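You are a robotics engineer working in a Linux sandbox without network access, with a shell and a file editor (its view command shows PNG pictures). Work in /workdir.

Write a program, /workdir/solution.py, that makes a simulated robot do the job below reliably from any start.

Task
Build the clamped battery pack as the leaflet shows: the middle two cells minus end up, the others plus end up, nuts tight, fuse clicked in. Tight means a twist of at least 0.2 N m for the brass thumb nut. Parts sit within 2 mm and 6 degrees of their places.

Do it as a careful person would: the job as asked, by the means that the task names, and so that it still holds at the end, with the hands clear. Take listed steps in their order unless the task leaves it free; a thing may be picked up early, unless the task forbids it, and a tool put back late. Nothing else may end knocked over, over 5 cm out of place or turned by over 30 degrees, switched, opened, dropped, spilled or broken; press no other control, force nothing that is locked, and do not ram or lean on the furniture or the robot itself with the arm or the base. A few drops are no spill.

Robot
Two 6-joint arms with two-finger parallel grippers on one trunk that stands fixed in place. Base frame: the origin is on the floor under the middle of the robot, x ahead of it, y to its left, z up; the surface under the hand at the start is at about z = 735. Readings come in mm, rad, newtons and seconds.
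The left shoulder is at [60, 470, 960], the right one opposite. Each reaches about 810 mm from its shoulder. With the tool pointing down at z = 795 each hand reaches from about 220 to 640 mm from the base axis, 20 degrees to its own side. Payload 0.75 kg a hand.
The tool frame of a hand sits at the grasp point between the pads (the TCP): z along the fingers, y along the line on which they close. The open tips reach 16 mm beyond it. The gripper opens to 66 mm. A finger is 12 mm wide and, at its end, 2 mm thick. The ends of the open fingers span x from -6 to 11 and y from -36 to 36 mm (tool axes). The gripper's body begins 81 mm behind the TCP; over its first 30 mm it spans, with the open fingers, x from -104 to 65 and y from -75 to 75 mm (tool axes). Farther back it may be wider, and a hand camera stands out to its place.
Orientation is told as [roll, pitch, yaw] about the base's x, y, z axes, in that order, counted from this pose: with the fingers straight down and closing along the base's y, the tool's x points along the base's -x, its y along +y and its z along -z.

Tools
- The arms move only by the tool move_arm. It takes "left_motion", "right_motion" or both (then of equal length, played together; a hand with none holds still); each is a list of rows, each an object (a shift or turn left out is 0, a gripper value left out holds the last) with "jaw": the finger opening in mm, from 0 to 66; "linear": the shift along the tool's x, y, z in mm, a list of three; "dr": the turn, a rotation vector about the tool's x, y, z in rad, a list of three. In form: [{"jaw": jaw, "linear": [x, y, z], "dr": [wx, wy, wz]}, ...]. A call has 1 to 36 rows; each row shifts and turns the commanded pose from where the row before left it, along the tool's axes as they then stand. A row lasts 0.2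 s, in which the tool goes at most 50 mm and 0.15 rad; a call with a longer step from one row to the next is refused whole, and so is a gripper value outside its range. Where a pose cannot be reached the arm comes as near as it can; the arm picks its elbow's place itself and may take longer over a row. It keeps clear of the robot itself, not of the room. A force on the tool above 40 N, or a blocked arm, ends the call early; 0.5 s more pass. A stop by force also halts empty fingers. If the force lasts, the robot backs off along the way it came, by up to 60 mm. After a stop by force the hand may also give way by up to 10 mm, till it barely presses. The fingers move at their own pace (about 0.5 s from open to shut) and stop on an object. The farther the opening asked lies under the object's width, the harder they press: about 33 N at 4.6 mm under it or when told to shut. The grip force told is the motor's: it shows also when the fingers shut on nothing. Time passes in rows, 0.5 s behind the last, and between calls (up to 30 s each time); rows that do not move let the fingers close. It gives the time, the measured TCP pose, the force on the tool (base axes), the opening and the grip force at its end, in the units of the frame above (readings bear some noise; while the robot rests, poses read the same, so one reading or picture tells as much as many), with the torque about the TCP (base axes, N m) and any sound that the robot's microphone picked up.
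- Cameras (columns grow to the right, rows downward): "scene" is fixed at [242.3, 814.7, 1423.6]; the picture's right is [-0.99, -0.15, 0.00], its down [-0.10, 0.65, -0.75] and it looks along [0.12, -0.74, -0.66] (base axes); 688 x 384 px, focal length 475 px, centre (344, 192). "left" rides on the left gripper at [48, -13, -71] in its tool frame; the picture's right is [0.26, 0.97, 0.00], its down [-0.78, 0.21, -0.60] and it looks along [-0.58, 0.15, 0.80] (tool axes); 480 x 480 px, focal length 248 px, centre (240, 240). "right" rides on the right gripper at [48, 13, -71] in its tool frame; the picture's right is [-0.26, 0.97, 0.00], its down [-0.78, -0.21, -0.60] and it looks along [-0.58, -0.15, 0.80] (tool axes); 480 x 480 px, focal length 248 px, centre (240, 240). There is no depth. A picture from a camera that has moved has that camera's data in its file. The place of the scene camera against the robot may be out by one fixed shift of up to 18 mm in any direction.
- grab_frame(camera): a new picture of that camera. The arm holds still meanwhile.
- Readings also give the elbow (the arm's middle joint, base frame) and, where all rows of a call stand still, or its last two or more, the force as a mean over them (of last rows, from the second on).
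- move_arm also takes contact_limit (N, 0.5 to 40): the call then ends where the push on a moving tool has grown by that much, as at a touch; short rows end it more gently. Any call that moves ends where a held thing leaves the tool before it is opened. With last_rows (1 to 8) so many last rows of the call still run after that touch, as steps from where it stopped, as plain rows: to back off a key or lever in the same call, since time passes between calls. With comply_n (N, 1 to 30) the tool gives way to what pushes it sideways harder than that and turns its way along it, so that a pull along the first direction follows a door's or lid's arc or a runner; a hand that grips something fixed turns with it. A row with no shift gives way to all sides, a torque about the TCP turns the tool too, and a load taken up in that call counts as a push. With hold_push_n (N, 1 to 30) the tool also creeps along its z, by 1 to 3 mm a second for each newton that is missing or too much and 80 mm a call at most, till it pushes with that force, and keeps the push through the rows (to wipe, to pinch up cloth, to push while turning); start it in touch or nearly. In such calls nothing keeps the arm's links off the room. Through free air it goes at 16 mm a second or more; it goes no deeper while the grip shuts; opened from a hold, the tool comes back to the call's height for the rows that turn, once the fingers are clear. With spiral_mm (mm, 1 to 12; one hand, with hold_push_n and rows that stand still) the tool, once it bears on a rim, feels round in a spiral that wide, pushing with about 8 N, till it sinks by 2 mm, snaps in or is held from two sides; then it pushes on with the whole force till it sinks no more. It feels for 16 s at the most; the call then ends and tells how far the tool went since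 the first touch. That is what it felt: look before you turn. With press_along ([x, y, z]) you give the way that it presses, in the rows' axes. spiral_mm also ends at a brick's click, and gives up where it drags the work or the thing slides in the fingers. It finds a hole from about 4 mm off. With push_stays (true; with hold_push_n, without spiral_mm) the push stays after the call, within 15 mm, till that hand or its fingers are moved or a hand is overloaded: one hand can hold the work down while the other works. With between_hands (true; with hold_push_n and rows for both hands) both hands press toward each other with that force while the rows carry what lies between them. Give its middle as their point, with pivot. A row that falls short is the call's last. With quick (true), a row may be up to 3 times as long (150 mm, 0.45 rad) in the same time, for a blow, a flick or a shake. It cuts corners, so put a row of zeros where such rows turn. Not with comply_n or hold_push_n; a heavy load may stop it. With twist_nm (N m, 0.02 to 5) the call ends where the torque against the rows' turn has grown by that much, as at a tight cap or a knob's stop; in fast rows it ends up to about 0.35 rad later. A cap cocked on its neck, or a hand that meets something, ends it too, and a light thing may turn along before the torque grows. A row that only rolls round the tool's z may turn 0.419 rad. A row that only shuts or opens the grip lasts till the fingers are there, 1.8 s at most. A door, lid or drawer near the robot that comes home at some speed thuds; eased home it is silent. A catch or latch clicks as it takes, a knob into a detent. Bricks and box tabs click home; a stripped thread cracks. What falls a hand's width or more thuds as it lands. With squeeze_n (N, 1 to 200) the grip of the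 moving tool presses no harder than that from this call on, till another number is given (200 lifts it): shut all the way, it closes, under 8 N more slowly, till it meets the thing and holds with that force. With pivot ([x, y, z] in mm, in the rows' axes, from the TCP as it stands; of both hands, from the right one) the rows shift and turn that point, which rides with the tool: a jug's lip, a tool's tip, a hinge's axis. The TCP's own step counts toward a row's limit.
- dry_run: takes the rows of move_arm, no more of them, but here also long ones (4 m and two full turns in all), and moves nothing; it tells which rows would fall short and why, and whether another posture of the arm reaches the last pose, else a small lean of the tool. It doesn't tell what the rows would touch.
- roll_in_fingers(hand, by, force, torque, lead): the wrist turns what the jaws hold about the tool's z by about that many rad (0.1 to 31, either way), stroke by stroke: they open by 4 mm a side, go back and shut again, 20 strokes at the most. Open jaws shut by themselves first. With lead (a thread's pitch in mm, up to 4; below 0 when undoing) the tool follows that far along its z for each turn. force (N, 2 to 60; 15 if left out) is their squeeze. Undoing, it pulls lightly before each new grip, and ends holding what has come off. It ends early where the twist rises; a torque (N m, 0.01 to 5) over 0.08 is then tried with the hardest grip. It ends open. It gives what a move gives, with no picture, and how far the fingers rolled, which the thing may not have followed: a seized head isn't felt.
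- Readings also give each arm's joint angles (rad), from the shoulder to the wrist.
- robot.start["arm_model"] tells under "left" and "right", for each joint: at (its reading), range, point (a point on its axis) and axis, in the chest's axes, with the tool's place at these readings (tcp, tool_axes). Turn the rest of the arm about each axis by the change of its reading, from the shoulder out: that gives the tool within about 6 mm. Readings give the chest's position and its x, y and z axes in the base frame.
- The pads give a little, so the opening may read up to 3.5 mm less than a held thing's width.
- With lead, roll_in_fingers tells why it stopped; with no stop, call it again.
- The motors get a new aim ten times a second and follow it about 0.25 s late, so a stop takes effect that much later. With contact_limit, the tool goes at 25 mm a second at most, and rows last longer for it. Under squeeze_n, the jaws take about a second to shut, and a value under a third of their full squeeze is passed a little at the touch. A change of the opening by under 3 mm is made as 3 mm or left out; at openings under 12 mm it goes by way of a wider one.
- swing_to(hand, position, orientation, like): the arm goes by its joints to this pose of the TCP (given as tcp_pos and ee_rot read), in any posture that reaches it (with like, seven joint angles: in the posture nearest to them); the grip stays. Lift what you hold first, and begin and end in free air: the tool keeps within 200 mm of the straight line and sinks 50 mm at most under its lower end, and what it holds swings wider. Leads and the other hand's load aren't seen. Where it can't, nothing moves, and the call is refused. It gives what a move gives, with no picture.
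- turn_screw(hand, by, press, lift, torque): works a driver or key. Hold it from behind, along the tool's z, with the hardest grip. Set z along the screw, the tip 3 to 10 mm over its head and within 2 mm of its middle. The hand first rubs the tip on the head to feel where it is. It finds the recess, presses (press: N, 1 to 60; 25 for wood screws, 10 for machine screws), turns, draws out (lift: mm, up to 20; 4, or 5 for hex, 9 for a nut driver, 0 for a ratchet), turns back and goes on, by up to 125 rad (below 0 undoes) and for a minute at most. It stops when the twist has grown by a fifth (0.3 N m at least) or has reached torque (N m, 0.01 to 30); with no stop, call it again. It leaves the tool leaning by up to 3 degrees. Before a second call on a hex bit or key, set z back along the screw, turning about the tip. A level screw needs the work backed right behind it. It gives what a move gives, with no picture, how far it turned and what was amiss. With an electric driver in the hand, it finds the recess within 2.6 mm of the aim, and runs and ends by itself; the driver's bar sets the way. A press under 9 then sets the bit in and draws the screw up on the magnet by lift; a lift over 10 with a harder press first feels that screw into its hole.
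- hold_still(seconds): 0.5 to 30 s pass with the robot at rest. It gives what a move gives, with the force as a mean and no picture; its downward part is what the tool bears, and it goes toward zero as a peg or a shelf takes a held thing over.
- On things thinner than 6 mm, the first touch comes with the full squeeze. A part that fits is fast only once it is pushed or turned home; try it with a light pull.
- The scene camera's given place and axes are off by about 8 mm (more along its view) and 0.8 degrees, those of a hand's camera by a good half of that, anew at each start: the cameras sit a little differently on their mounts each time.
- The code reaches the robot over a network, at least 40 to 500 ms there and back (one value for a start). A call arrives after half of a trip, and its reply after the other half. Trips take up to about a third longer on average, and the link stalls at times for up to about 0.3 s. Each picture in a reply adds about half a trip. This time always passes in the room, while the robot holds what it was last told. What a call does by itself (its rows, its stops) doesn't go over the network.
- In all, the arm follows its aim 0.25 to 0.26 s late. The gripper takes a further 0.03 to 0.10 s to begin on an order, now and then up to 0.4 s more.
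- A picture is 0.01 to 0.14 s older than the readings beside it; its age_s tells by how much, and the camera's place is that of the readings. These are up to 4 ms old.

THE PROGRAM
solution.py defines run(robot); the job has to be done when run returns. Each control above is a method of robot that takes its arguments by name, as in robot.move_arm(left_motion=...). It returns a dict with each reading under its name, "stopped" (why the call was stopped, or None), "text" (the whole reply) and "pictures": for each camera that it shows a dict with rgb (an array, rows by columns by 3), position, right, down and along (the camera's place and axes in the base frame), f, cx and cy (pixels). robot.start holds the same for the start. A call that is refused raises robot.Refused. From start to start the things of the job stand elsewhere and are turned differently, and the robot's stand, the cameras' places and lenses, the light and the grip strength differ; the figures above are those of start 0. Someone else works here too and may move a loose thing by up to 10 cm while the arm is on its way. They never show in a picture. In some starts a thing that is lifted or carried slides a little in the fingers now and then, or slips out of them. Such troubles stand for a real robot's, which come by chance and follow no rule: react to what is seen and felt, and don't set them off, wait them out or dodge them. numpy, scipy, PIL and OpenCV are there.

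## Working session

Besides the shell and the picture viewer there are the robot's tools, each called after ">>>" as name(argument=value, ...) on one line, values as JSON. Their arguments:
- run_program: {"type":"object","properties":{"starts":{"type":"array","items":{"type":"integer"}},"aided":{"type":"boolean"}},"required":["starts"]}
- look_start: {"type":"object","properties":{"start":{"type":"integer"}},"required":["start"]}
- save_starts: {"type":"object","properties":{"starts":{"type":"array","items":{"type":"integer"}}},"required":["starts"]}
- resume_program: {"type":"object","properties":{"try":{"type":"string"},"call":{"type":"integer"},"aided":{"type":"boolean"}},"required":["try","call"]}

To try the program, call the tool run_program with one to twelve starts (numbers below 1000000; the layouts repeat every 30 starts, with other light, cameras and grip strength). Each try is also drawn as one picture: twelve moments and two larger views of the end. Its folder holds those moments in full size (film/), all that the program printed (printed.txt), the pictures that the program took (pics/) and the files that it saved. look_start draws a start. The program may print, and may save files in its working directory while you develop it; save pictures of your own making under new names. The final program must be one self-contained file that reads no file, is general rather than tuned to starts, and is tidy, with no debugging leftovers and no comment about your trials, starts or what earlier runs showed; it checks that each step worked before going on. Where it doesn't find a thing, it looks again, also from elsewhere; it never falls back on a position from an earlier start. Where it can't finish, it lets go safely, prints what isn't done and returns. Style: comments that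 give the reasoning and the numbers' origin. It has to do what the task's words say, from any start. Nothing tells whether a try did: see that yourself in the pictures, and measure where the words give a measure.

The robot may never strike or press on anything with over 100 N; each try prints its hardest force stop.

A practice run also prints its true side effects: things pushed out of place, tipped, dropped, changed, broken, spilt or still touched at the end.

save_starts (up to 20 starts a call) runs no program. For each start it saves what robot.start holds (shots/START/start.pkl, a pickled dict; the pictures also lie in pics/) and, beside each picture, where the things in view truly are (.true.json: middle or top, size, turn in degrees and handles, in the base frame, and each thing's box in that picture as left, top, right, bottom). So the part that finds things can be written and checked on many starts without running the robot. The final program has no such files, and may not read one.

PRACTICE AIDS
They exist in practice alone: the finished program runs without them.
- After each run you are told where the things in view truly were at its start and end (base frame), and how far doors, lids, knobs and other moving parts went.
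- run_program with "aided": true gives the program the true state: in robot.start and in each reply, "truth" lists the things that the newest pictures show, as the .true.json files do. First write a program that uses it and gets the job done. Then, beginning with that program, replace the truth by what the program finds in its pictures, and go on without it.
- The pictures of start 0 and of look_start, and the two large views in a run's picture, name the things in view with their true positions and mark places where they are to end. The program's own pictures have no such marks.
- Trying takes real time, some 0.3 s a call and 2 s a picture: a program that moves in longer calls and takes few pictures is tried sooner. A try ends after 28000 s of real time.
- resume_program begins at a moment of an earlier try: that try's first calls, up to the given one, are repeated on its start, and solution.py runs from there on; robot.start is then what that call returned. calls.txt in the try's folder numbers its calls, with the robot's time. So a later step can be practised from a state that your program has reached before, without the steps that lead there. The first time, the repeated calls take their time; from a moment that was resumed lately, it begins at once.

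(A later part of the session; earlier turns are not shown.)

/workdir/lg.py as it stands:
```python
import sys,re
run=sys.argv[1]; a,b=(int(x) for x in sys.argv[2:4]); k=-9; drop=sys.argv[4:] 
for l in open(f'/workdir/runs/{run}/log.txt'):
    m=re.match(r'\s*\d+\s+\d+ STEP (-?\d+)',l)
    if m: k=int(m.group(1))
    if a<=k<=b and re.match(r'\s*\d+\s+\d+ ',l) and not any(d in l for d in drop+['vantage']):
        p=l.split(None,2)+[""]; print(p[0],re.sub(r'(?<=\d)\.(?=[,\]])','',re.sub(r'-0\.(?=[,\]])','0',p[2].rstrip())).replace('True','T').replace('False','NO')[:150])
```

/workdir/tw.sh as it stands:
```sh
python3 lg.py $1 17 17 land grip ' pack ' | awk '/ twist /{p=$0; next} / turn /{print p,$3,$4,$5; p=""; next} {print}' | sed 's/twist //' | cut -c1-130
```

```bash
cd /workdir && bash tw.sh 030_start6 | sed -n '2,3p;9,11p;18,50p'; python3 lg.py 030_start6 18 18 grip | head -48 | cut -c1-110; tail -22 runs/030_start6/log.txt | grep -v '^ *\(File\|~\|self\|job\|def\)' | cut -c1-250
```

```text
549 1.88 4 3 5 F [-1,1,15] [-1.6,6.1,-0.4] [-50,0,96.7] [335.4,87.1] 20
562 1.88 3 5 4 F [-2,3,14] [-1.7,6.3,-0.5] [-50,0,96.4] [335.2,87.1] 20
634 1.88 6 4 3 F [-2,2,14] [-1.7,5.5,-0.2] [-50,0,94.6] [335.2,86.4] 21
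645 1.87 5 2 11 F [-2,2,12] [-1.7,5.1,-0.6] [-50,0,94.3] [335.1,86.5] 21
656 1.88 7 4 4 F [-2,4,14] [-1.6,5.6,-0.5] [-50,0,94] [335.3,86] 21
745 1.89 5 8 3 F [-1,1,14] [-2.8,5.6,-0.6] [50,0,96.7] [335.4,86.6] 20
756 1.89 4 6 -3 F [1,-1,13] [-2.7,5.3,-0.4] [50,0,96.4] [335.7,86.9] 20
768 1.88 3 5 5 F [-3,4,15] [-3.1,5.6,-0.3] [50,0,96.1] [335.7,86.8] 20
779 1.88 3 7 4 F [1,0,16] [-2.8,5.6,-0.6] [50,0,95.8] [335.7,87] 20
790 1.25 7 5 F [3,-4,18] [-3.8,3.4,-0.3] [50,0,95.6] [335.6,87.2] 20
801 1.88 5 7 5 F [-3,2,13] [-2.5,4.9,-0.2] [50,0,95.3] [335.7,87] 20
812 1.88 3 5 1 F [-3,5,12] [-3.1,5.9,-0.4] [50,0,95] [335.5,87.1] 20
824 1.88 8 4 1 F [-4,4,12] [-2.7,5.2,-0.1] [50,0,94.7] [335.5,87.3] 19
836 1.88 6 7 7 F [1,-2,16] [-2.8,5.9,-0.7] [50,0,94.4] [335.8,87.4] 20
847 1.87 9 8 1 F [2,0,18] [-2.9,5.7,-0.2] [50,0,94.1] [335.6,87.6] 20
859 1.87 9 4 2 F [1,-2,16] [-3.2,5.9,-0.6] [50,0,93.8] [335.5,87.2] 19
870 1.87 1 7 8 F [-1,1,15] [-2.7,5.3,-0.4] [50,0,93.5] [335.8,87.4] 19
881 1.87 5 6 3 F [3,-3,17] [-2.9,5.4,-0.3] [50,0,93.2] [335.7,87.5] 19
892 1.87 5 2 6 F [4,-3,19] [-2.9,5.1,-0.3] [50,0,92.9] [335.9,87.7] 19
903 1.87 -1 6 3 F [2,-2,17] [-3.4,5.9,-0.4] [50,0,92.6] [335.8,87.5] 19
914 1.87 5 4 1 F [-1,1,15] [-3.2,5.3,-0.4] [50,0,92.3] [336.1,87.6] 19
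932 1.39 6 1 2 4 7 2 2 F [2,-2,20] [-2.3,4.7,-5.4] [-50,0,91.9] [336.2,87.5] 19
949 1.39 4 0 3 7 7 6 6 F [1,-2,20] [-2.8,4.2,-3.8] [50,0,92.1] [335.1,88.5] 18
966 1.40 2 6 -1 4 0 5 4 F [3,-7,22] [-2.7,4.9,-4.6] [-50,0,91.7] [334.7,89] 18
982 1.19 2 4 3 6 7 5 F [7,-8,20] [-3.1,4,-5.3] [50,0,91.9] [334.1,89.6] 18
998 1.19 5 6 5 7 4 3 F [1,-2,18] [-2.4,4.4,-6.6] [-50,0,91.5] [334.2,90.1] 18
1017 1.40 4 1 7 2 3 2 3 F [3,-4,20] [-3.2,4,-4.6] [50,0,91.7] [332.6,90.4] 17
1036 1.40 -2 2 -1 -3 3 5 4 F [0,2,19] [-2.4,5.1,-4.9] [-50,0,91.3] [332.3,91.6] 18
1053 1.39 7 1 3 2 5 8 4 F [6,-6,21] [-3.5,4.5,-6] [50,0,91.5] [331.7,92] 18
1070 1.19 3 2 3 -2 8 11 F [1,-3,19] [-2.7,4.6,-5.2] [-50,0,91.1] [331,92.7] 18
1090 1.59 7 6 5 5 2 5 1 3 F [-1,3,18] [-2.9,4.9,-4.9] [50,0,91.2] [330.9,93.3] 17
1107 1.19 7 6 -3 3 8 8 F [1,-2,19] [-2.8,4.5,-4.5] [-50,0,91] [329.8,94.2] 19
1125 1.59 7 6 6 6 8 11 12 16 F [2,-2,19] [-3.3,4.5,-3.7] [50,0,91] [329,95.5] 17
1142 1.38 13 4 1 0 8 2 13 F [5,-8,21] [-2,4.8,-6.1] [-50,0,91] [329.2,95.6] 17
1154 0.17 37 F [2,-3,21] [-1,0.9,-4.3] [50,0,91] [327.5,96] 16
1167 0.40 0 2 F [3,-4,18] [-0.2,2.4,-7.2] [-50,0,91] [326.8,97.2] 16
1188 1.79 7 8 9 7 14 14 16 17 13 F [3,-3,17] [-1.9,5,-5.9] [50,0,91] [326.2,97.2] 15
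1199 0.17 38 F [-1,-3,19] [-2,-0.1,-2.8] [-50,0,91] [324.5,98.8] 16
1244 STEP 18
1244 pick fuse [628.3,-80.5,756] right cost 44.66 w 8.70 lean 54 to [322.4,97.6,826.6]
1249 FORGET fuse [628.3,-80.5,756]
1249 picked NO fuse:0.69/0.71 [0,0,0]
1249 SEARCH fuse
1258 pick fuse [625.2,-78.8,756] right cost 45.32 w 8.70 lean 47 to [322.4,97.6,826.6]
1265 land T 1 [0.3,-0.8,-1.1] F [-14.8,-6.3,4.7]
1267 held T fuse:0.98/0.42 [0,0.1,0.2,-1.4,-0.2,-0.3]
1268 picked T fuse:0.98/0.42 [4,-2.1,0.5]
1269 held T fuse:0.99/0.42 [-0.2,-0.1,0.5,0.3,-0.6,0]
1274 held T fuse:0.83/0.40 [-0.4,0.3,-1,1.3,-2.9,-0.1]
1274 pack T fuse:0.83/0.40 term:0.94/0.72 [-0.7,0.1,0.5,-0.1,-0.1,-0.2]
1274 miss [-54.3,38.9,39.8]
1277 held T fuse:0.82/0.34 [-0.3,0.1,0.3,-1.1,-0.3,-0.3]
1277 pack T fuse:0.82/0.34 term:0.93/0.23 [0.2,0.5,-0.4,0,0,0.2]
1277 miss [0.2,-0.4,37.9]
1278 land T 1 [-0.3,0.2,-2] F [0.6,1.7,2.4]
1279 held T fuse:0.90/0.43 [-0.3,-0.1,-0.4,0.7,-2,-0.3]
1279 pack T fuse:0.90/0.43 term:0.92/0.30 [-0.1,0.1,-0.6,0,0,0.1]
1279 miss [-0.9,0.4,11.6]
1284 land T 5 [-0.7,0.2,0.3] F [0.6,3,2.4]
1285 held T fuse:0.96/0.35 [-0.2,0,0.4,-0.5,0.4,-0.5]
1285 pack T fuse:0.96/0.35 term:0.93/0.29 [0.2,0.1,0.3,0,0,0]
1285 miss [-0.5,0.1,12.5]
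1286 line z115.9 [0.3,0.5,6] F [-3.3,2.7,10.3]
1287 push 5 [0.5,0.7,9.9] F [-2.7,2.2,8.7]
1288 push 10 [0.6,0.6,9.7] F [-2.6,0.6,10.7]
1289 push 16 [0.6,0.5,9.6] F [-1.9,-0.2,10]
1290 push 22 [0.7,0.4,9.5] F [-3.3,-0.7,9.6]
1291 push 28 [0.7,0.3,9.5] F [-2.3,-1.1,10.4]
1294 held T fuse:0.98/0.40 [-0.2,-0.1,0.4,0.5,0.1,-0.2]
1294 pack T fuse:0.98/0.40 term:0.96/0.23 [0.8,0.8,0.4,0,0,0.2]
1294 miss [6.2,7.4,55.8]
1300 land NO 6 [1.7,6.3,44] F [-0.5,-1.1,3.5]
1301 held T fuse:0.99/0.44 [-0.1,-0.1,0.4,0.3,0.3,0.3]
1301 pack T fuse:0.99/0.44 term:0.95/0.24 [-0.1,0.1,0.1,0,0,0]
1301 miss [3.2,6.1,57]
1307 land NO 6 [1,7.8,46] F [0,2.8,1.7]
1308 held T fuse:0.97/0.35 [-0.2,0,0.5,-0.5,0.6,-0.1]
1308 pack T fuse:0.97/0.35 term:0.98/0.24 [0,-0.1,0,0,0,0]
1308 miss [2.8,7.7,59.1]
1314 land NO 6 [1.8,7.1,45.2] F [-0.7,-0.4,2.7]
1315 held T fuse:0.97/0.40 [-0.4,0.2,-0.9,0.6,-3,-0.1]
1315 pack T fuse:0.97/0.40 term:0.96/0.23 [-0.2,0.2,-0.1,0,0,0]
1315 miss [2.1,6.5,58.6]
1316 line z117.3 [4.4,12.6,51.4] F [-1.6,-14.1,1.5]
1317 push 5 [7,16.3,64.6] F [0.4,5.3,-4.1]
1318 push 10 [5,17.1,64.4] F [0.1,2.2,-2.2]
    r=f(s,*a,**k)
    r=f(s,*a,**k)
    raise Trouble(f'the {arm.side} arm was stopped on its way')
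<run_path>.Trouble: the right arm was stopped on its way
```

```bash
cd /workdir && ls && wc -l src/*.py
```

```text
an.py
build.py
cal010.pkl
ck.py
col.pkl
dev.json
dev0.py
ed.py
fits006.pkl
fits007.pkl
fits009.pkl
fr.py
head.py
kin0.py
lay.py
lg.py
lib.py
m1.py
m10.py
m11.py
m12.py
m13.py
m14.py
m15.py
m16.py
m17.py
m18.py
m19.py
m2.py
m20.py
m21.py
m22.py
m23.py
m24.py
m25.py
m26.py
m27.py
m28.py
m29.py
m3.py
m30.py
m31.py
m32.py
m33.py
m34.py
m35.py
m4.py
m5.py
m6.py
m7.py
m8.py
m9.py
mont.py
mounts010.pkl
p_dev.py
p_exp.py
p_exp_nut1.py
p_pulse.py
p_round.py
p_survey.py
pics
plot.py
rec.py
rp.py
runs
sc.py
sh.py
shots
solution.py
src
start0
t1.py
t2.py
t3.py
t4.py
t5.py
t6.py
t7.py
t8.py
tcp.py
tri.py
tw.sh
v
vis0.py
    81 src/a_geom.py
   239 src/b_arm.py
   259 src/c_shapes.py
   340 src/d_vision.py
   205 src/e_world.py
   240 src/f_plan.py
   559 src/g_steps.py
  1923 total
```

```bash
cd /workdir && cat src/a_geom.py src/b_arm.py
```

```text
import functools
import math

import cv2
import numpy as np
from scipy.spatial import ConvexHull
from scipy.spatial.transform import Rotation

# ---------------------------------------------------------------------------
# Geometry.  Lengths are in mm, angles in rad, poses are 4 x 4 matrices.
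# ---------------------------------------------------------------------------
DEG = math.pi / 180
X, Y, Z = np.eye(3)
TABLE = 735.0                              # height of the bench, from the task
BENCH = (200, 760), (-440, 640)            # the stretch of it, in x and y, that is searched
POINT_DOWN = np.diag([-1.0, 1.0, -1.0])    # the tool's axes at roll = pitch = yaw = 0
norm, inv = np.linalg.norm, np.linalg.inv


def rot(vector):
    return cv2.Rodrigues(np.asarray(vector, float))[0]


def rotvec(matrix):
    return Rotation.from_matrix(matrix[..., :3, :3]).as_rotvec()


def pose(place=(0, 0, 0), axes=np.eye(3)):
    """A pose, or an array of them where place or axes have leading axes."""
    out = np.zeros(np.broadcast_shapes(np.shape(place)[:-1], axes.shape[:-2]) + (4, 4))
    out[..., :3, :3], out[..., :3, 3], out[..., 3, 3] = axes, place, 1
    return out


def flat(x, y, z=0.0, yaw=0.0):
    """Pose of a thing that stands level."""
    return pose((x, y, z), rot(Z * yaw))


def carry(frame, points):
    return np.asarray(points, float) @ frame[:3, :3].T + frame[:3, 3]


def step(six):
    """Pose of a shift (first three numbers) and a turn (last three)."""
    return pose(six[:3], rot(six[3:]))


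def unstep(frame):
    return np.concatenate([frame[..., :3, 3], rotvec(frame)], -1)


def yaw_of(frame):
    return math.atan2(frame[1, 0], frame[0, 0])


def wrap(angle):
    return (angle + math.pi) % (2 * math.pi) - math.pi


def unit(vector):
    return vector / np.maximum(norm(vector, axis=-1, keepdims=True), 1e-9)


def grid(*axes):
    """All combinations of the values, one to a row."""
    return np.stack(np.meshgrid(*axes, indexing='ij'), -1).reshape(-1, len(axes)).astype(float)


def angle_between(a, b):
    return math.acos(np.clip(unit(a) @ unit(b), -1, 1))


def between(a, b, share):
    """The pose that lies this share of the way from a to b."""
    return a @ step(unstep(inv(a) @ b) * share)


def spread(shift, turn):
    """Information matrix of a pose known to these standard deviations (one or three each)."""
    return np.diag(1 / np.r_[np.broadcast_to(shift, 3), np.broadcast_to(turn, 3)] ** 2)


# ---------------------------------------------------------------------------
# Arms.  Link lengths and joint ranges are those of robot.start["arm_model"].
# The "hand" frame has the tool's axes, with its origin midway between the
# very ends of the fingertips, because those are what has to be placed.
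# ---------------------------------------------------------------------------
UPPER_ARM, ELBOW_OFFSET, FOREARM, WRIST_TO_TCP = 300.0, 60.0, 300.0, 199.8
LINK_TO_TOOL = np.array([[0, 0, 1], [0, 1, 0], [-1, 0, 0.0]])
JOINT_LOW = np.array([-3.0, -1.75, 0.36, -1.6, 0.25, -2.85])   # elbow bent, wrist not straight
JOINT_HIGH = np.array([3.0, 1.205, 3.0, 1.6, 2.1, 2.85])
STIFFNESS = np.array([150, 265, 400, 63, 100, 10.4])         # N m for each rad that a joint trails its command
TCP_TO_HAND = pose((3.3, 0, 15.7))
WIDEST = 66.0
# What the readings leave out, and about how large it is: six joint offsets, the shoulder's
# shift, the roll axis' shift, and the camera's turn about the fingertips.
ERROR_SPREAD = np.array([0.01, 0.02, 0.02, 0.04, 0.04, 0.04, 3, 3, 3, 0.5, 0.5, 0.004, 0.004, 0.004])


def about(axis, angle):
    """Rotations about one coordinate axis, for an array of angles."""
    out = np.zeros(np.shape(angle) + (3, 3))
    i, j = (axis + 1) % 3, (axis + 2) % 3
    out[..., axis, axis] = 1
    out[..., i, i] = out[..., j, j] = np.cos(angle)
    out[..., j, i] = np.sin(angle)
    out[..., i, j] = -np.sin(angle)
    return out


def shoulder(sign):
    return np.array([60.0, 470.0 * sign, 960.0])


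def tcp_pose(place, angles):
    return pose(place, Rotation.from_euler('xyz', angles).as_matrix() @ POINT_DOWN)


def forward(joints, sign):
    """TCP poses and elbow places for joint angles (any leading axes)."""
    q = np.moveaxis(joints, -1, 0)
    axes = about(2, -sign * q[0]) @ about(1, q[1])
    elbow = shoulder(sign) + axes @ [ELBOW_OFFSET, 0, UPPER_ARM]
    axes = axes @ about(1, q[2] - math.pi / 2)
    wrist = elbow + axes[..., 0] * FOREARM
    axes = axes @ about(0, -sign * q[3]) @ about(1, q[4]) @ about(0, -sign * q[5])
    return pose(wrist + axes[..., 0] * WRIST_TO_TCP, axes @ LINK_TO_TOOL), elbow


def inverse(tcp, sign):
    """Elbow-up joint angles for TCP poses.  Out of reach, the elbow comes out straight."""
    wrist = tcp[..., :3, 3] - WRIST_TO_TCP * tcp[..., :3, 2] - shoulder(sign)
    bearing = np.arctan2(wrist[..., 1], wrist[..., 0])
    span, upper = norm(wrist, axis=-1), math.hypot(UPPER_ARM, ELBOW_OFFSET)
    kink = math.atan2(ELBOW_OFFSET, UPPER_ARM)
    rise = np.arccos(np.clip((upper ** 2 + span ** 2 - FOREARM ** 2) / (2 * upper * span), -1, 1))
    bend = np.arccos(np.clip((span ** 2 - upper ** 2 - FOREARM ** 2) / (2 * upper * FOREARM), -1, 1))
    lift, fold = np.arccos(wrist[..., 2] / span) - rise - kink, bend + kink
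    forearm = about(2, bearing) @ about(1, lift + fold - math.pi / 2)
    rest = np.swapaxes(forearm, -1, -2) @ tcp[..., :3, :3] @ LINK_TO_TOOL.T
    return np.stack([-sign * bearing, lift, fold,
                     -sign * np.arctan2(rest[..., 1, 0], -rest[..., 2, 0]),
                     np.arccos(np.clip(rest[..., 0, 0], -1, 1)),
                     -sign * np.arctan2(rest[..., 0, 1], rest[..., 0, 2])], -1)


def jacobian(function, values, nudge=1e-6):
    middle = function(values)
    return middle, np.array([function(values + e) - middle for e in np.eye(len(values)) * nudge]).T / nudge


class Trouble(Exception):
    """A step did not go as planned."""


class Arm:
    """One arm: where its hand truly is, and moves that allow for the joints' friction."""

    def __init__(self, robot, side):
        self.robot, self.side, self.sign = robot, side, 1 if side == 'left' else -1
        self.errors = np.zeros(len(ERROR_SPREAD))
        self.mount = None            # the camera's pose in the hand frame
        self.wood = np.zeros(3)      # the bench's colour in that camera
        self.held = None             # the thing in the fingers
        self.clasp = 0.0             # their opening when they took it
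        self.command = None          # the TCP pose last commanded, None where that is not known
        self.read(robot.start)

    def read(self, reply):
        """Take in a reply.  The rounded joint angles are refined with the TCP and elbow readings."""
        get = lambda name: np.array(reply[f'{self.side}_{name}'], float)
        told = get('joint angles')[[0, 1, 3, 4, 5, 6]]
        tcp = tcp_pose(get('tcp_pos'), get('ee_rot'))

        def misfit(joints):
            at, elbow = forward(joints, self.sign)
            off = unstep(inv(tcp) @ at)
            return np.r_[off[:3] / 0.1, (elbow - get('elbow')) / 0.1, off[3:] / 7e-4, (joints - told) / 7e-4]

        off, slope = jacobian(misfit, told)
        self.joints = told - np.linalg.lstsq(slope, off, rcond=None)[0]
        self.jaw, self.force, self.torque = float(get('gripper_width')), get('ft_force'), get('wrist_torque')
        self.text, self.heard = reply['text'], reply.get('heard') or ''

    def hand_at(self, joints, errors=None):
        errors = self.errors if errors is None else errors
        tcp = forward(joints + errors[:6], self.sign)[0]
        return pose(errors[6:9]) @ tcp @ pose((*errors[9:11], 0)) @ TCP_TO_HAND

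    def camera_at(self, joints, errors):
        return self.hand_at(joints, errors) @ pose(axes=rot(errors[11:])) @ self.mount

    def joints_for(self, hands):
        tcp = pose(-self.errors[6:9]) @ hands @ inv(pose((*self.errors[9:11], 0)) @ TCP_TO_HAND)
        return inverse(tcp, self.sign) - self.errors[:6]

    def reaches(self, hands, margin=0.0):
        joints = self.joints_for(hands)
        return ((joints > JOINT_LOW + margin) & (joints < JOINT_HIGH - margin)).all(-1)

    @property
    def hand(self):
        return self.hand_at(self.joints)

    def lag(self, joints, way):
        """How far each joint rests from its command after moving the given way (-1 to 1).

        Measured in free air: a sag under gravity, and a friction band that at
        the shoulder grows with the wrist's distance from it.
        """
        tcp = forward(joints, self.sign)[0]
        out = norm((tcp[:3, 3] - WRIST_TO_TCP * tcp[:3, 2] - shoulder(self.sign))[:2])
        sag = np.array([0, 0.054 * out - 0.5, 8.5, 0, -0.8, 0])
        band = np.array([2.4, 0.026 * out + 9.5, 9.0, 2.2, 4.5, 3.0])
        return (sag - band * way) / 1000

    def jump(self, joints):
        """Swing to these joint angles, which also makes the commanded pose known."""
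        tcp = forward(joints, self.sign)[0]
        place, turn = tcp[:3, 3].round(1), Rotation.from_matrix(tcp[:3, :3] @ POINT_DOWN).as_euler('xyz').round(3)
        self.read(self.robot.swing_to(hand=self.side, position=place.tolist(), orientation=turn.tolist(),
                                      like=np.insert(joints, 2, 0).tolist()))
        self.command = tcp_pose(place, turn)

    def play(self, commands, jaw=None, **options):
        """Command these joint angles row by row.  Tells whether all rows ran."""
        if self.command is None:
            self.jump(self.joints - self.lag(self.joints, 0))      # this leaves the arm where it is
        rows = []
        for tcp in forward(np.array(commands), self.sign)[0]:
            move = unstep(inv(self.command) @ tcp)
            for left in range(int(max(norm(move[:3]) / 48, norm(move[3:]) / 0.145)) + 1, 0, -1):   # a row's limits
                # The robot takes rows to 0.1 mm and 0.1 mrad; summing just those keeps the command exact.
                move = unstep(inv(self.command) @ tcp) / left
                move = np.r_[move[:3].round(1), move[3:].round(4)]
                self.command = self.command @ step(move)
                rows.append({'linear': move[:3].tolist(), 'dr': move[3:].tolist()})
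        if jaw is not None:
            rows[0]['jaw'] = float(jaw)
        for first in range(0, len(rows), 36):
            reply = self.robot.move_arm(**{f'{self.side}_motion': rows[first:first + 36]}, **options)
            self.read(reply)
            if reply['stopped']:
                self.command = None
                raise Trouble(f'the {self.side} arm {reply["stopped"]}')
            if self.held and not self.holds():
                raise Trouble(f'the {self.held.shape.name} has slipped out of the fingers')
            if 'out of reach' in self.text or 'would meet' in self.text:
                self.command = None
                return False
        return True

    def holds(self):
        """Whether the fingers, which are told to shut, still stand as far apart as when they took their load."""
        return self.held is not None and self.jaw > self.clasp - 3

    def follow(self, path, **options):
        """Go through these joint angles, each commanded with the lag that its way there brings."""
        path = np.vstack([self.joints, path])
        # Under a milliradian or so a joint does better to stay where it is stuck.
        ways = np.tanh(np.diff(path, axis=0) * min(len(path) - 1, 6) / 1e-3)
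        commands = [q - self.lag(q, way) for q, way in zip(path[1:], ways)]
        # A first row takes up most of the friction, or the lighter joints would set off before the shoulder.
        return self.play([path[0] - self.lag(path[0], 0.7 * ways[0])] + commands, **options)

    def straight(self, start, end, pace):
        """Joint angles along a straight move of the hand, by `pace` mm a row."""
        move = unstep(inv(start) @ end)
        count = int(max(norm(move[:3]) / pace, norm(move[3:]) / 0.1)) + 1
        return self.joints_for(np.array([between(start, end, (i + 1) / count) for i in range(count)]))

    def line(self, hand, pace=10.0, **options):
        return self.follow(self.straight(self.hand, hand, pace), **options)

    def land(self, hand, aside, tall, back=Z * 7, tries=4):
        """Come to rest within `aside` mm of a pose sideways and `tall` mm in height.

        The joints stick about a millimetre off, anew each time, so a poor landing is simply done again.
        """
        aim = hand
        for attempt in range(tries):
            above = pose(back) @ aim
            self.follow(np.vstack([self.straight(self.hand, above, 10), self.straight(above, aim, 4)]))
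            off = self.hand[:3, 3] - hand[:3, 3]
            if norm(off[:2]) < aside * (1 + attempt / 8) and abs(off[2]) < tall * (1 + attempt / 8):
                return True
            aim = pose(-np.clip(off, -3, 3) / (attempt + 2)) @ aim       # allow for the mean miss so far
        return False

    def push(self, rest, force):
        """Change over to pushing with a force (base axes), where the hand is held up at the joint angles `rest`.

        A command straight ahead would bend the soft arm and drag the work sideways, so each joint is given its own torque.
        """
        give = force @ jacobian(lambda joints: self.hand_at(joints)[:3, 3], rest)[1] / 1000 / STIFFNESS
        command = rest + give - self.lag(rest, np.tanh(give / 0.005))
        self.play(np.linspace(rest if self.command is None else inverse(self.command, self.sign), command, 7)[1:])
        return command

    def twist(self, angle, push, piece, limit):
        """Push down and roll the wrist clockwise, piece by piece, by an angle or till the twist reaches a limit.

        Gives the angle and the twist as they ended.
        """
        rest, start, roll = self.joints, self.hand, np.eye(6)[5] * -self.sign
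        command = self.push(rest, -Z * push)
        for rolls in np.array_split(np.linspace(0, angle, math.ceil(angle / piece) * 5 + 1)[1:], math.ceil(angle / piece)):
            self.play(command + np.r_[rolls, rolls[-1], rolls[-1]][:, None] * roll)      # it is read at rest
            moved = (self.hand - start)[:3, 3]
            # Fingers that have slid down rub on what is under them, and that is no twist of the thing's.
            felt = self.torque[2] if moved[2] > -6.5 else 0
            if felt > limit or moved[2] < -6.5 or norm(moved[:2]) > 5:
                break
        turned = (self.joints - rest) @ roll
        self.push(self.joints, np.zeros(3))       # else the hand would drop as the fingers open
        return turned, felt

    def grip(self, jaw, **options):
        self.read(self.robot.move_arm(**{f'{self.side}_motion': [{'jaw': float(jaw)}]}, **options))
```

```bash
cd /workdir && cat src/c_shapes.py
```

```text
# ---------------------------------------------------------------------------
# Shapes.  Sizes were measured in close pictures of the parts.  In a part's own
# frame z counts from its underside and +x points to the pack's plus end.
# ---------------------------------------------------------------------------
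class Shape:
    """Edges to look for, and the solids that the part is made of."""

    def __init__(self, name, ends=2, crease=1.0):
        self.name = name
        self.crease = crease               # how much an edge counts where both of its faces show
        self.ends = ends                   # 1: its two ends differ, 2: they are alike, 0: it is round
        self.edges = np.zeros((0, 13))     # point, tangent, normals of the two faces that meet, weight
        self.boxes, self.posts = [], []

    def add(self, points, tangent, face, other_face, weight):
        columns = [np.broadcast_to(c, points.shape) for c in (points, tangent, face, other_face)]
        self.edges = np.vstack([self.edges, np.c_[np.hstack(columns), np.full(len(points), weight)]])
        return self

    def line(self, start, end, face=Z, other_face=Z, weight=1.0, gap=2.5):
        way = np.subtract(end, start)
        shares = np.linspace(0, 1, max(2, int(norm(way) / gap)) + 2)[1:-1, None]
        return self.add(start + shares * way, unit(way), face, other_face, weight)

    def rectangle(self, x, y, half_x, half_y, z, weight=1.0, gap=1.5):
        corners = [(x + i * half_x, y + j * half_y, z) for i, j in ((1, 1), (-1, 1), (-1, -1), (1, -1))]
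        for k in range(4):
            self.line(corners[k - 1], corners[k], weight=weight, gap=gap)
        return self

    def ring(self, x, y, radius, z, weight=1.0, face=Z, wall=False):
        """A circle on a face, on a wall (with no face), or where the two meet."""
        out = about(2, np.linspace(0, 2 * math.pi, max(12, int(2.5 * radius)), endpoint=False))[..., 0]
        face = out if face is None else face
        return self.add(out * radius + (x, y, z), np.cross(Z, out), face, out if wall else face, weight)

    def box(self, half_x, half_y, low, high, corner=0.0, foot=0.3, gap=2.5, x=0.0):
        """A block.  Its foot counts little by default, as it lies in the block's own shadow."""
        for out, along, depth, length in ((X, Y, half_x, half_y), (Y, X, half_y, half_x)):
            for side in (out, -out):
                middle, reach = X * x + side * depth, along * (length - corner)
                self.line(middle - reach + Z * high, middle + reach + Z * high, side, Z, 1.0, gap)
                self.line(middle - reach + Z * low, middle + reach + Z * low, side, -Z, foot, gap)
        for i, j in ((1, 1), (-1, 1), (-1, -1), (1, -1)) if not corner else ():
            upright = np.array([x + i * half_x, j * half_y, 0])
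            self.line(upright + Z * low, upright + Z * high, i * X, j * Y, 0.7, gap)
        return self.solid((x - half_x, -half_y, low), (x + half_x, half_y, high))

    def solid(self, low, high):
        self.boxes.append(np.array([low, high], float))
        return self

    def post(self, x, y, radius, low, high, weight=1.0, foot=0.3, top=1.0):
        self.posts.append((x, y, radius, low, high, weight))
        return self.ring(x, y, radius, high, top, Z, True).ring(x, y, radius, low, foot, -Z, True)

    def samples(self, eye):
        """Points, tangents and weights of the edges that face an eye, with the posts' silhouettes."""
        edges = self.edges.copy()
        sight = unit(eye - edges[:, :3])
        one, other = (sight * edges[:, 6:9]).sum(1) > 0.08, (sight * edges[:, 9:12]).sum(1) > 0.08
        edges[one & other, 12] *= self.crease
        parts = [edges[(one | other) & (edges[:, 12] > 0)]]
        for x, y, radius, low, high, weight in self.posts:
            away = eye[:2] - (x, y)
            half = math.acos(min(1, radius / norm(away)))
            for angle in math.atan2(away[1], away[0]) + np.array([half, -half]) if half > 0.3 else ():
                foot = np.array([x + radius * math.cos(angle), y + radius * math.sin(angle), 0])
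                parts.append(Shape('').line(foot + Z * low, foot + Z * high, weight=weight).edges)
        edges = np.vstack(parts)
        broadside = norm(np.cross(edges[:, 3:6], unit(eye - edges[:, :3])), axis=1)     # seen end on, an edge says little
        return edges[:, :3], edges[:, 3:6], edges[:, 12] * broadside

    def hides(self, points, eye, grow=-0.4):
        """Which points the solids, grown by so much, hide from the eye."""
        ray = eye - points
        ray[np.abs(ray) < 1e-6] = 1e-6
        hidden = np.zeros(len(points), bool)
        for low, high in self.boxes:
            a, b = (low - grow - points) / ray, (high + grow - points) / ray
            hidden |= np.maximum(np.minimum(a, b).max(1), 0) < np.minimum(np.maximum(a, b).min(1), 1)
        for x, y, radius, low, high, _ in self.posts:
            off, square = points[:, :2] - (x, y), (ray[:, :2] ** 2).sum(1)
            nearest = -(off * ray[:, :2]).sum(1) / square
            half = np.sqrt(np.maximum(nearest ** 2 - ((off ** 2).sum(1) - (radius + grow) ** 2) / square, 0))
            a, b = (low - grow - points[:, 2]) / ray[:, 2], (high + grow - points[:, 2]) / ray[:, 2]
            hidden |= (np.maximum(np.maximum(nearest - half, np.minimum(a, b)), 0)
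                       < np.minimum(np.minimum(nearest + half, np.maximum(a, b)), 1))
        return hidden

    def skin(self):
        """Points about 3 mm apart on the solids, for working out clearances."""
        span = lambda low, high: np.linspace(low, high, int((high - low) / 3) + 2)
        parts = []
        for low, high in self.boxes:
            points = grid(*map(span, low, high))
            parts.append(points[((points == low) | (points == high))[:, :2].any(1) | (points[:, 2] == high[2])])
        for x, y, radius, low, high, _ in self.posts:
            angle, z = grid(span(0, 2 * math.pi * radius)[1:] / radius, span(low, high)).T
            parts.append(np.c_[x + radius * np.cos(angle), y + radius * np.sin(angle), z])
        return np.vstack(parts)

    def hulls(self):
        """The corners of each solid."""
        return [grid(*box.T) for box in self.boxes] + [
            np.array([(x + i, y + j, z) for i, j in circle(radius) for z in (low, high)])
            for x, y, radius, low, high, _ in self.posts]

    def middle(self):
        return (self.skin.min(0) + self.skin.max(0)) / 2


ROD_X, ROD_TOP, NUT_WIDTH = 50.0, 102.0, 24.8
SLOTS = [(x, y) for x in (-24.0, 0.0, 24.0) for y in (-12.0, 12.0)]


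def slab(name, half_y, top, ends, divider=None):
    """One of the four big parts: 124 long with round corners, and perhaps two plate pockets in a 2 mm ridge."""
    shape = Shape(name, ends).box(62, half_y, 0, top, corner=5)
    if divider:
        ridge = top + 2
        shape.edges = shape.edges[(np.abs(shape.edges[:, 0]) > 42) | (shape.edges[:, 2] < 1)]
        for side in (1, -1):
            shape.line((-40, 28.1 * side, ridge), (40, 28.1 * side, ridge), Y * side, Z)
            shape.line((divider + 0.6 * side, -24, ridge), (divider + 0.6 * side, 24, ridge), weight=0.5)
            shape.solid((-41, 26.1 * side - 2, top), (41, 26.1 * side + 2, ridge))
            shape.solid((38.4 * side - 2.6, -28, top), (38.4 * side + 2.6, 28, ridge))
        shape.rectangle(0, 0, 35.7, 24.1, ridge, 0.3, 2.5)
    return shape


def bored(shape, top, rod_hole, cell_hole=None):
    for x in (-ROD_X, ROD_X):
        shape.ring(x, 0, rod_hole, top)
    for x, y in SLOTS if cell_hole else ():
        shape.ring(x, y, cell_hole, top)
    return shape


def labelled(shape, top):
    """The red plus label and the black minus label."""
    return shape.rectangle(51, -19, 8, 5, top).rectangle(-51, -19, 8, 5, top)


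def with_rods(shape):
    for x in (-ROD_X, ROD_X):
        shape.post(x, 0, 2.9, 10, ROD_TOP - 1, weight=0.6, foot=0, top=0.5).ring(x, 0, 1.9, ROD_TOP, 0.5)      # chamfered
    return shape


BASE = with_rods(labelled(slab('base', 29, 10, 1, divider=-12), 10))
BASE.edges[BASE.edges[:, 2] == 0, 2] = 2       # its sides end 2 mm over the bench
LOWER = bored(slab('lower frame', 28, 12, 2), 12, 4.1, 10)
UPPER = bored(slab('upper frame', 28, 7, 1, divider=12), 7, 3.5, 9.5)
TERMINAL = bored(labelled(slab('terminal plate', 28, 8, 1), 8), 8, 3.5)
TERMINAL.box(17, 7, 8, 19, foot=1, gap=1.5).rectangle(0, 0, 11.2, 2, 19, 0.5)      # the fuse holder and its slot
TERMINAL.post(24, 18.5, 4.3, 8, 15, top=0.3).post(-24, 18.5, 4.3, 8, 15, top=0.3)
NARROW = Shape('narrow plate', crease=0.15).box(10.5, 23, 0, 4, corner=2, foot=1, gap=1.5)
WIDE = Shape('wide plate', crease=0.15).box(22.5, 23, 0, 4, corner=2, foot=1, gap=1.5)
CELL = Shape('cell', 0).post(0, 0, 9, 0.8, 64.5, weight=0.6, foot=0.6, top=0)       # z points to its plus end
CELL.ring(0, 0, 7.35, 0.1, 2.0, -Z).ring(0, 0, 9, 9.3, 1.5, None)                   # the minus cap and the black band
CELL.ring(0, 0, 9, 63, 0.6, None).ring(0, 0, 7.95, 64.5, 2.0).ring(0, 0, 3.45, 65.2, 0.7)      # the plus cap
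SLEEVE = Shape('sleeve', 0).post(0, 0, 8, 0, 46).ring(0, 0, 3.3, 46).ring(0, 0, 3.3, 0, face=-Z)
NUT = Shape('nut', 0).post(0, 0, 12.4, 5, 14, foot=0.6).ring(0, 0, 2.7, 14, 2.0)
NUT.post(0, 0, 7, 0, 5, weight=0.2, foot=0, top=0)
FUSE = Shape('fuse').box(14.3, 4.35, 10, 30, foot=0.7, gap=1.5)
FUSE.box(4.1, 0.5, 0, 10, foot=1, gap=1.5, x=6).box(4.1, 0.5, 0, 10, foot=1, gap=1.5, x=-6)
RODS = with_rods(Shape('rods'))
SLABS, PLATES = (BASE, LOWER, UPPER, TERMINAL), (NARROW, WIDE)
COUNTS = {BASE: 1, LOWER: 1, UPPER: 1, TERMINAL: 1, WIDE: 2, NARROW: 2, CELL: 6, SLEEVE: 2, NUT: 2, FUSE: 1}


class Stance:
    """A way that a part can rest on the bench, and the pattern of colour that it then shows."""

    def __init__(self, shape, rests, pattern, usual=True):
        self.shape, self.rests = shape, rests      # its possible poses in the pattern's frame
        self.pattern = pattern                     # (colour, height, points, weight); weight below 0: not this colour
        self.usual = usual                         # False: only after a fall
        self.round = shape.ends == 0 and rests[0][2, 2] > 0.5


def oblong(colour, half_x, half_y, z):
    def rim(grow):
        corners = np.array([(1, 1), (-1, 1), (-1, -1), (1, -1), (1, 1)]) * (half_x + grow, half_y + grow)
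        return np.vstack([np.linspace(a, b, 11)[1::2] for a, b in zip(corners, corners[1:])])
    return [(colour, z, rim(-2.5), 0.5), (colour, z, rim(3), -0.5)]


def circle(radius):
    return about(2, np.linspace(0, 2 * math.pi, 12, endpoint=False))[:, :2, 0] * radius


def washer(colour, radius, z):
    return [(colour, z, circle(0.68 * radius), 0.5), (colour, z, circle(0.5), -0.25),
            (colour, z, circle(radius + 3), -0.25)]


def standing_cell(floor, in_block):
    """A bright cap over a purple side, with or without the block's grey round it."""
    return [('white', floor + 65, circle(4.5), 0.3), ('white', floor + 65, circle(9.5), -0.2),
            *(('purple', floor + z, np.zeros((1, 2)), 0.1) for z in (24, 32, 40)),
            ('grey', BLOCK_TOP, circle(14), 0.2 if in_block else -0.2)]


def lying(length, radius):
    """A thing on its side, its middle over the origin, pointing either way along x."""
    return [pose(Z * radius, rot(Z * turn) @ rot(Y * 90 * DEG) @ rot(Z * 90 * DEG)) @ pose(-Z * length / 2)
            for turn in (0, math.pi)]


EITHER_WAY = [pose(), flat(0, 0, 0, math.pi)]
END_OVER_END = pose(Z * 65, rot(X * math.pi))                # of a cell
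LOOKALIKE = {BASE: EITHER_WAY[1], UPPER: EITHER_WAY[1], TERMINAL: EITHER_WAY[1], CELL: END_OVER_END,
             WIDE: flat(0, 0, 0, 90 * DEG)}
RACK, BLOCK_FLOOR, BLOCK_TOP, FUSE_STAND = 12, 4, 20, 6      # how high the rack, cell block and stand carry their parts
WELL = Shape('cell block').solid((-21, -21, 0), (21, 21, BLOCK_TOP))
STANCES = [
    Stance(UPPER, EITHER_WAY, oblong('orange', 62, 28, 7)),
    Stance(LOWER, [pose()], oblong('grey', 62, 28, 12)),
    Stance(BASE, EITHER_WAY, oblong('grey', 62, 29, 10)),
    Stance(TERMINAL, EITHER_WAY, oblong('grey', 62, 28, 8)),
    *(Stance(plate, [pose(Z * z)], oblong('orange', half, 23, z + 4))
      for plate, half in ((WIDE, 22.5), (NARROW, 10.5)) for z in (RACK, 0)),
    Stance(CELL, [pose(Z * BLOCK_FLOOR), pose(Z * BLOCK_FLOOR) @ END_OVER_END], standing_cell(BLOCK_FLOOR, True)),
    Stance(CELL, [pose(), END_OVER_END], standing_cell(0, False)),
    Stance(CELL, lying(65, 9)[:1], oblong('purple', 29, 9, 9), usual=False),
    Stance(SLEEVE, [pose()], washer('white', 8, 46)),
    Stance(SLEEVE, lying(46, 8)[:1], oblong('white', 23, 8, 8), usual=False),
    Stance(NUT, [pose()], washer('yellow', 12.4, 14)),
    Stance(FUSE, [pose(Z * FUSE_STAND)], oblong('yellow', 14.5, 4.5, FUSE_STAND + 30)),
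    Stance(FUSE, lying(40, 4.5), oblong('yellow', 10, 14.5, 9)),
]


def finger_edges(jaw):
    """The fingers' edges that their own camera sees against the bench, in the hand frame."""
    shape = Shape('fingers')
    for side in (1, -1):
        for start, end, weight, gap in (((4.8, 0, 0), (-4.9, 0, 0), 1, 1),
                                        ((-4.9, 0, 0), (-26.7, 6.05, -60.7), 1, 2),
                                        ((4.8, 2.03, 0), (12.7, 19.1, -39), 1, 1.5),
                                        ((-2, 2, -19.5), (-21, 7.4, -71.7), 0.5, 2)):
            shape.line(*(np.add(p, Y * jaw / 2) * (1, side, 1) for p in (start, end)), X, -Z, weight, gap)
    return shape


def finger_hulls(jaw):
    """Corners of the convex pieces of both fingers: tapered blade, knuckle and carriage."""
    pieces = [[(x, y, 0) for x in (-4.9, 4.8) for y in (0, 2)]
              + [(x, y, z) for x, z in ((16.1, -55.7), (-28.5, -65.7)) for y in (5, 26.5)],
              [(x, y, z) for x, z in ((16.1, -54.7), (26, -62), (26.5, -71), (20, -85), (-33.5, -85), (-33.5, -70),
                                      (-26.5, -60.7)) for y in (5, 27)]]
    return [(np.array(piece) + Y * jaw / 2) * (1, side, 1) for piece in pieces for side in (1, -1)]
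```

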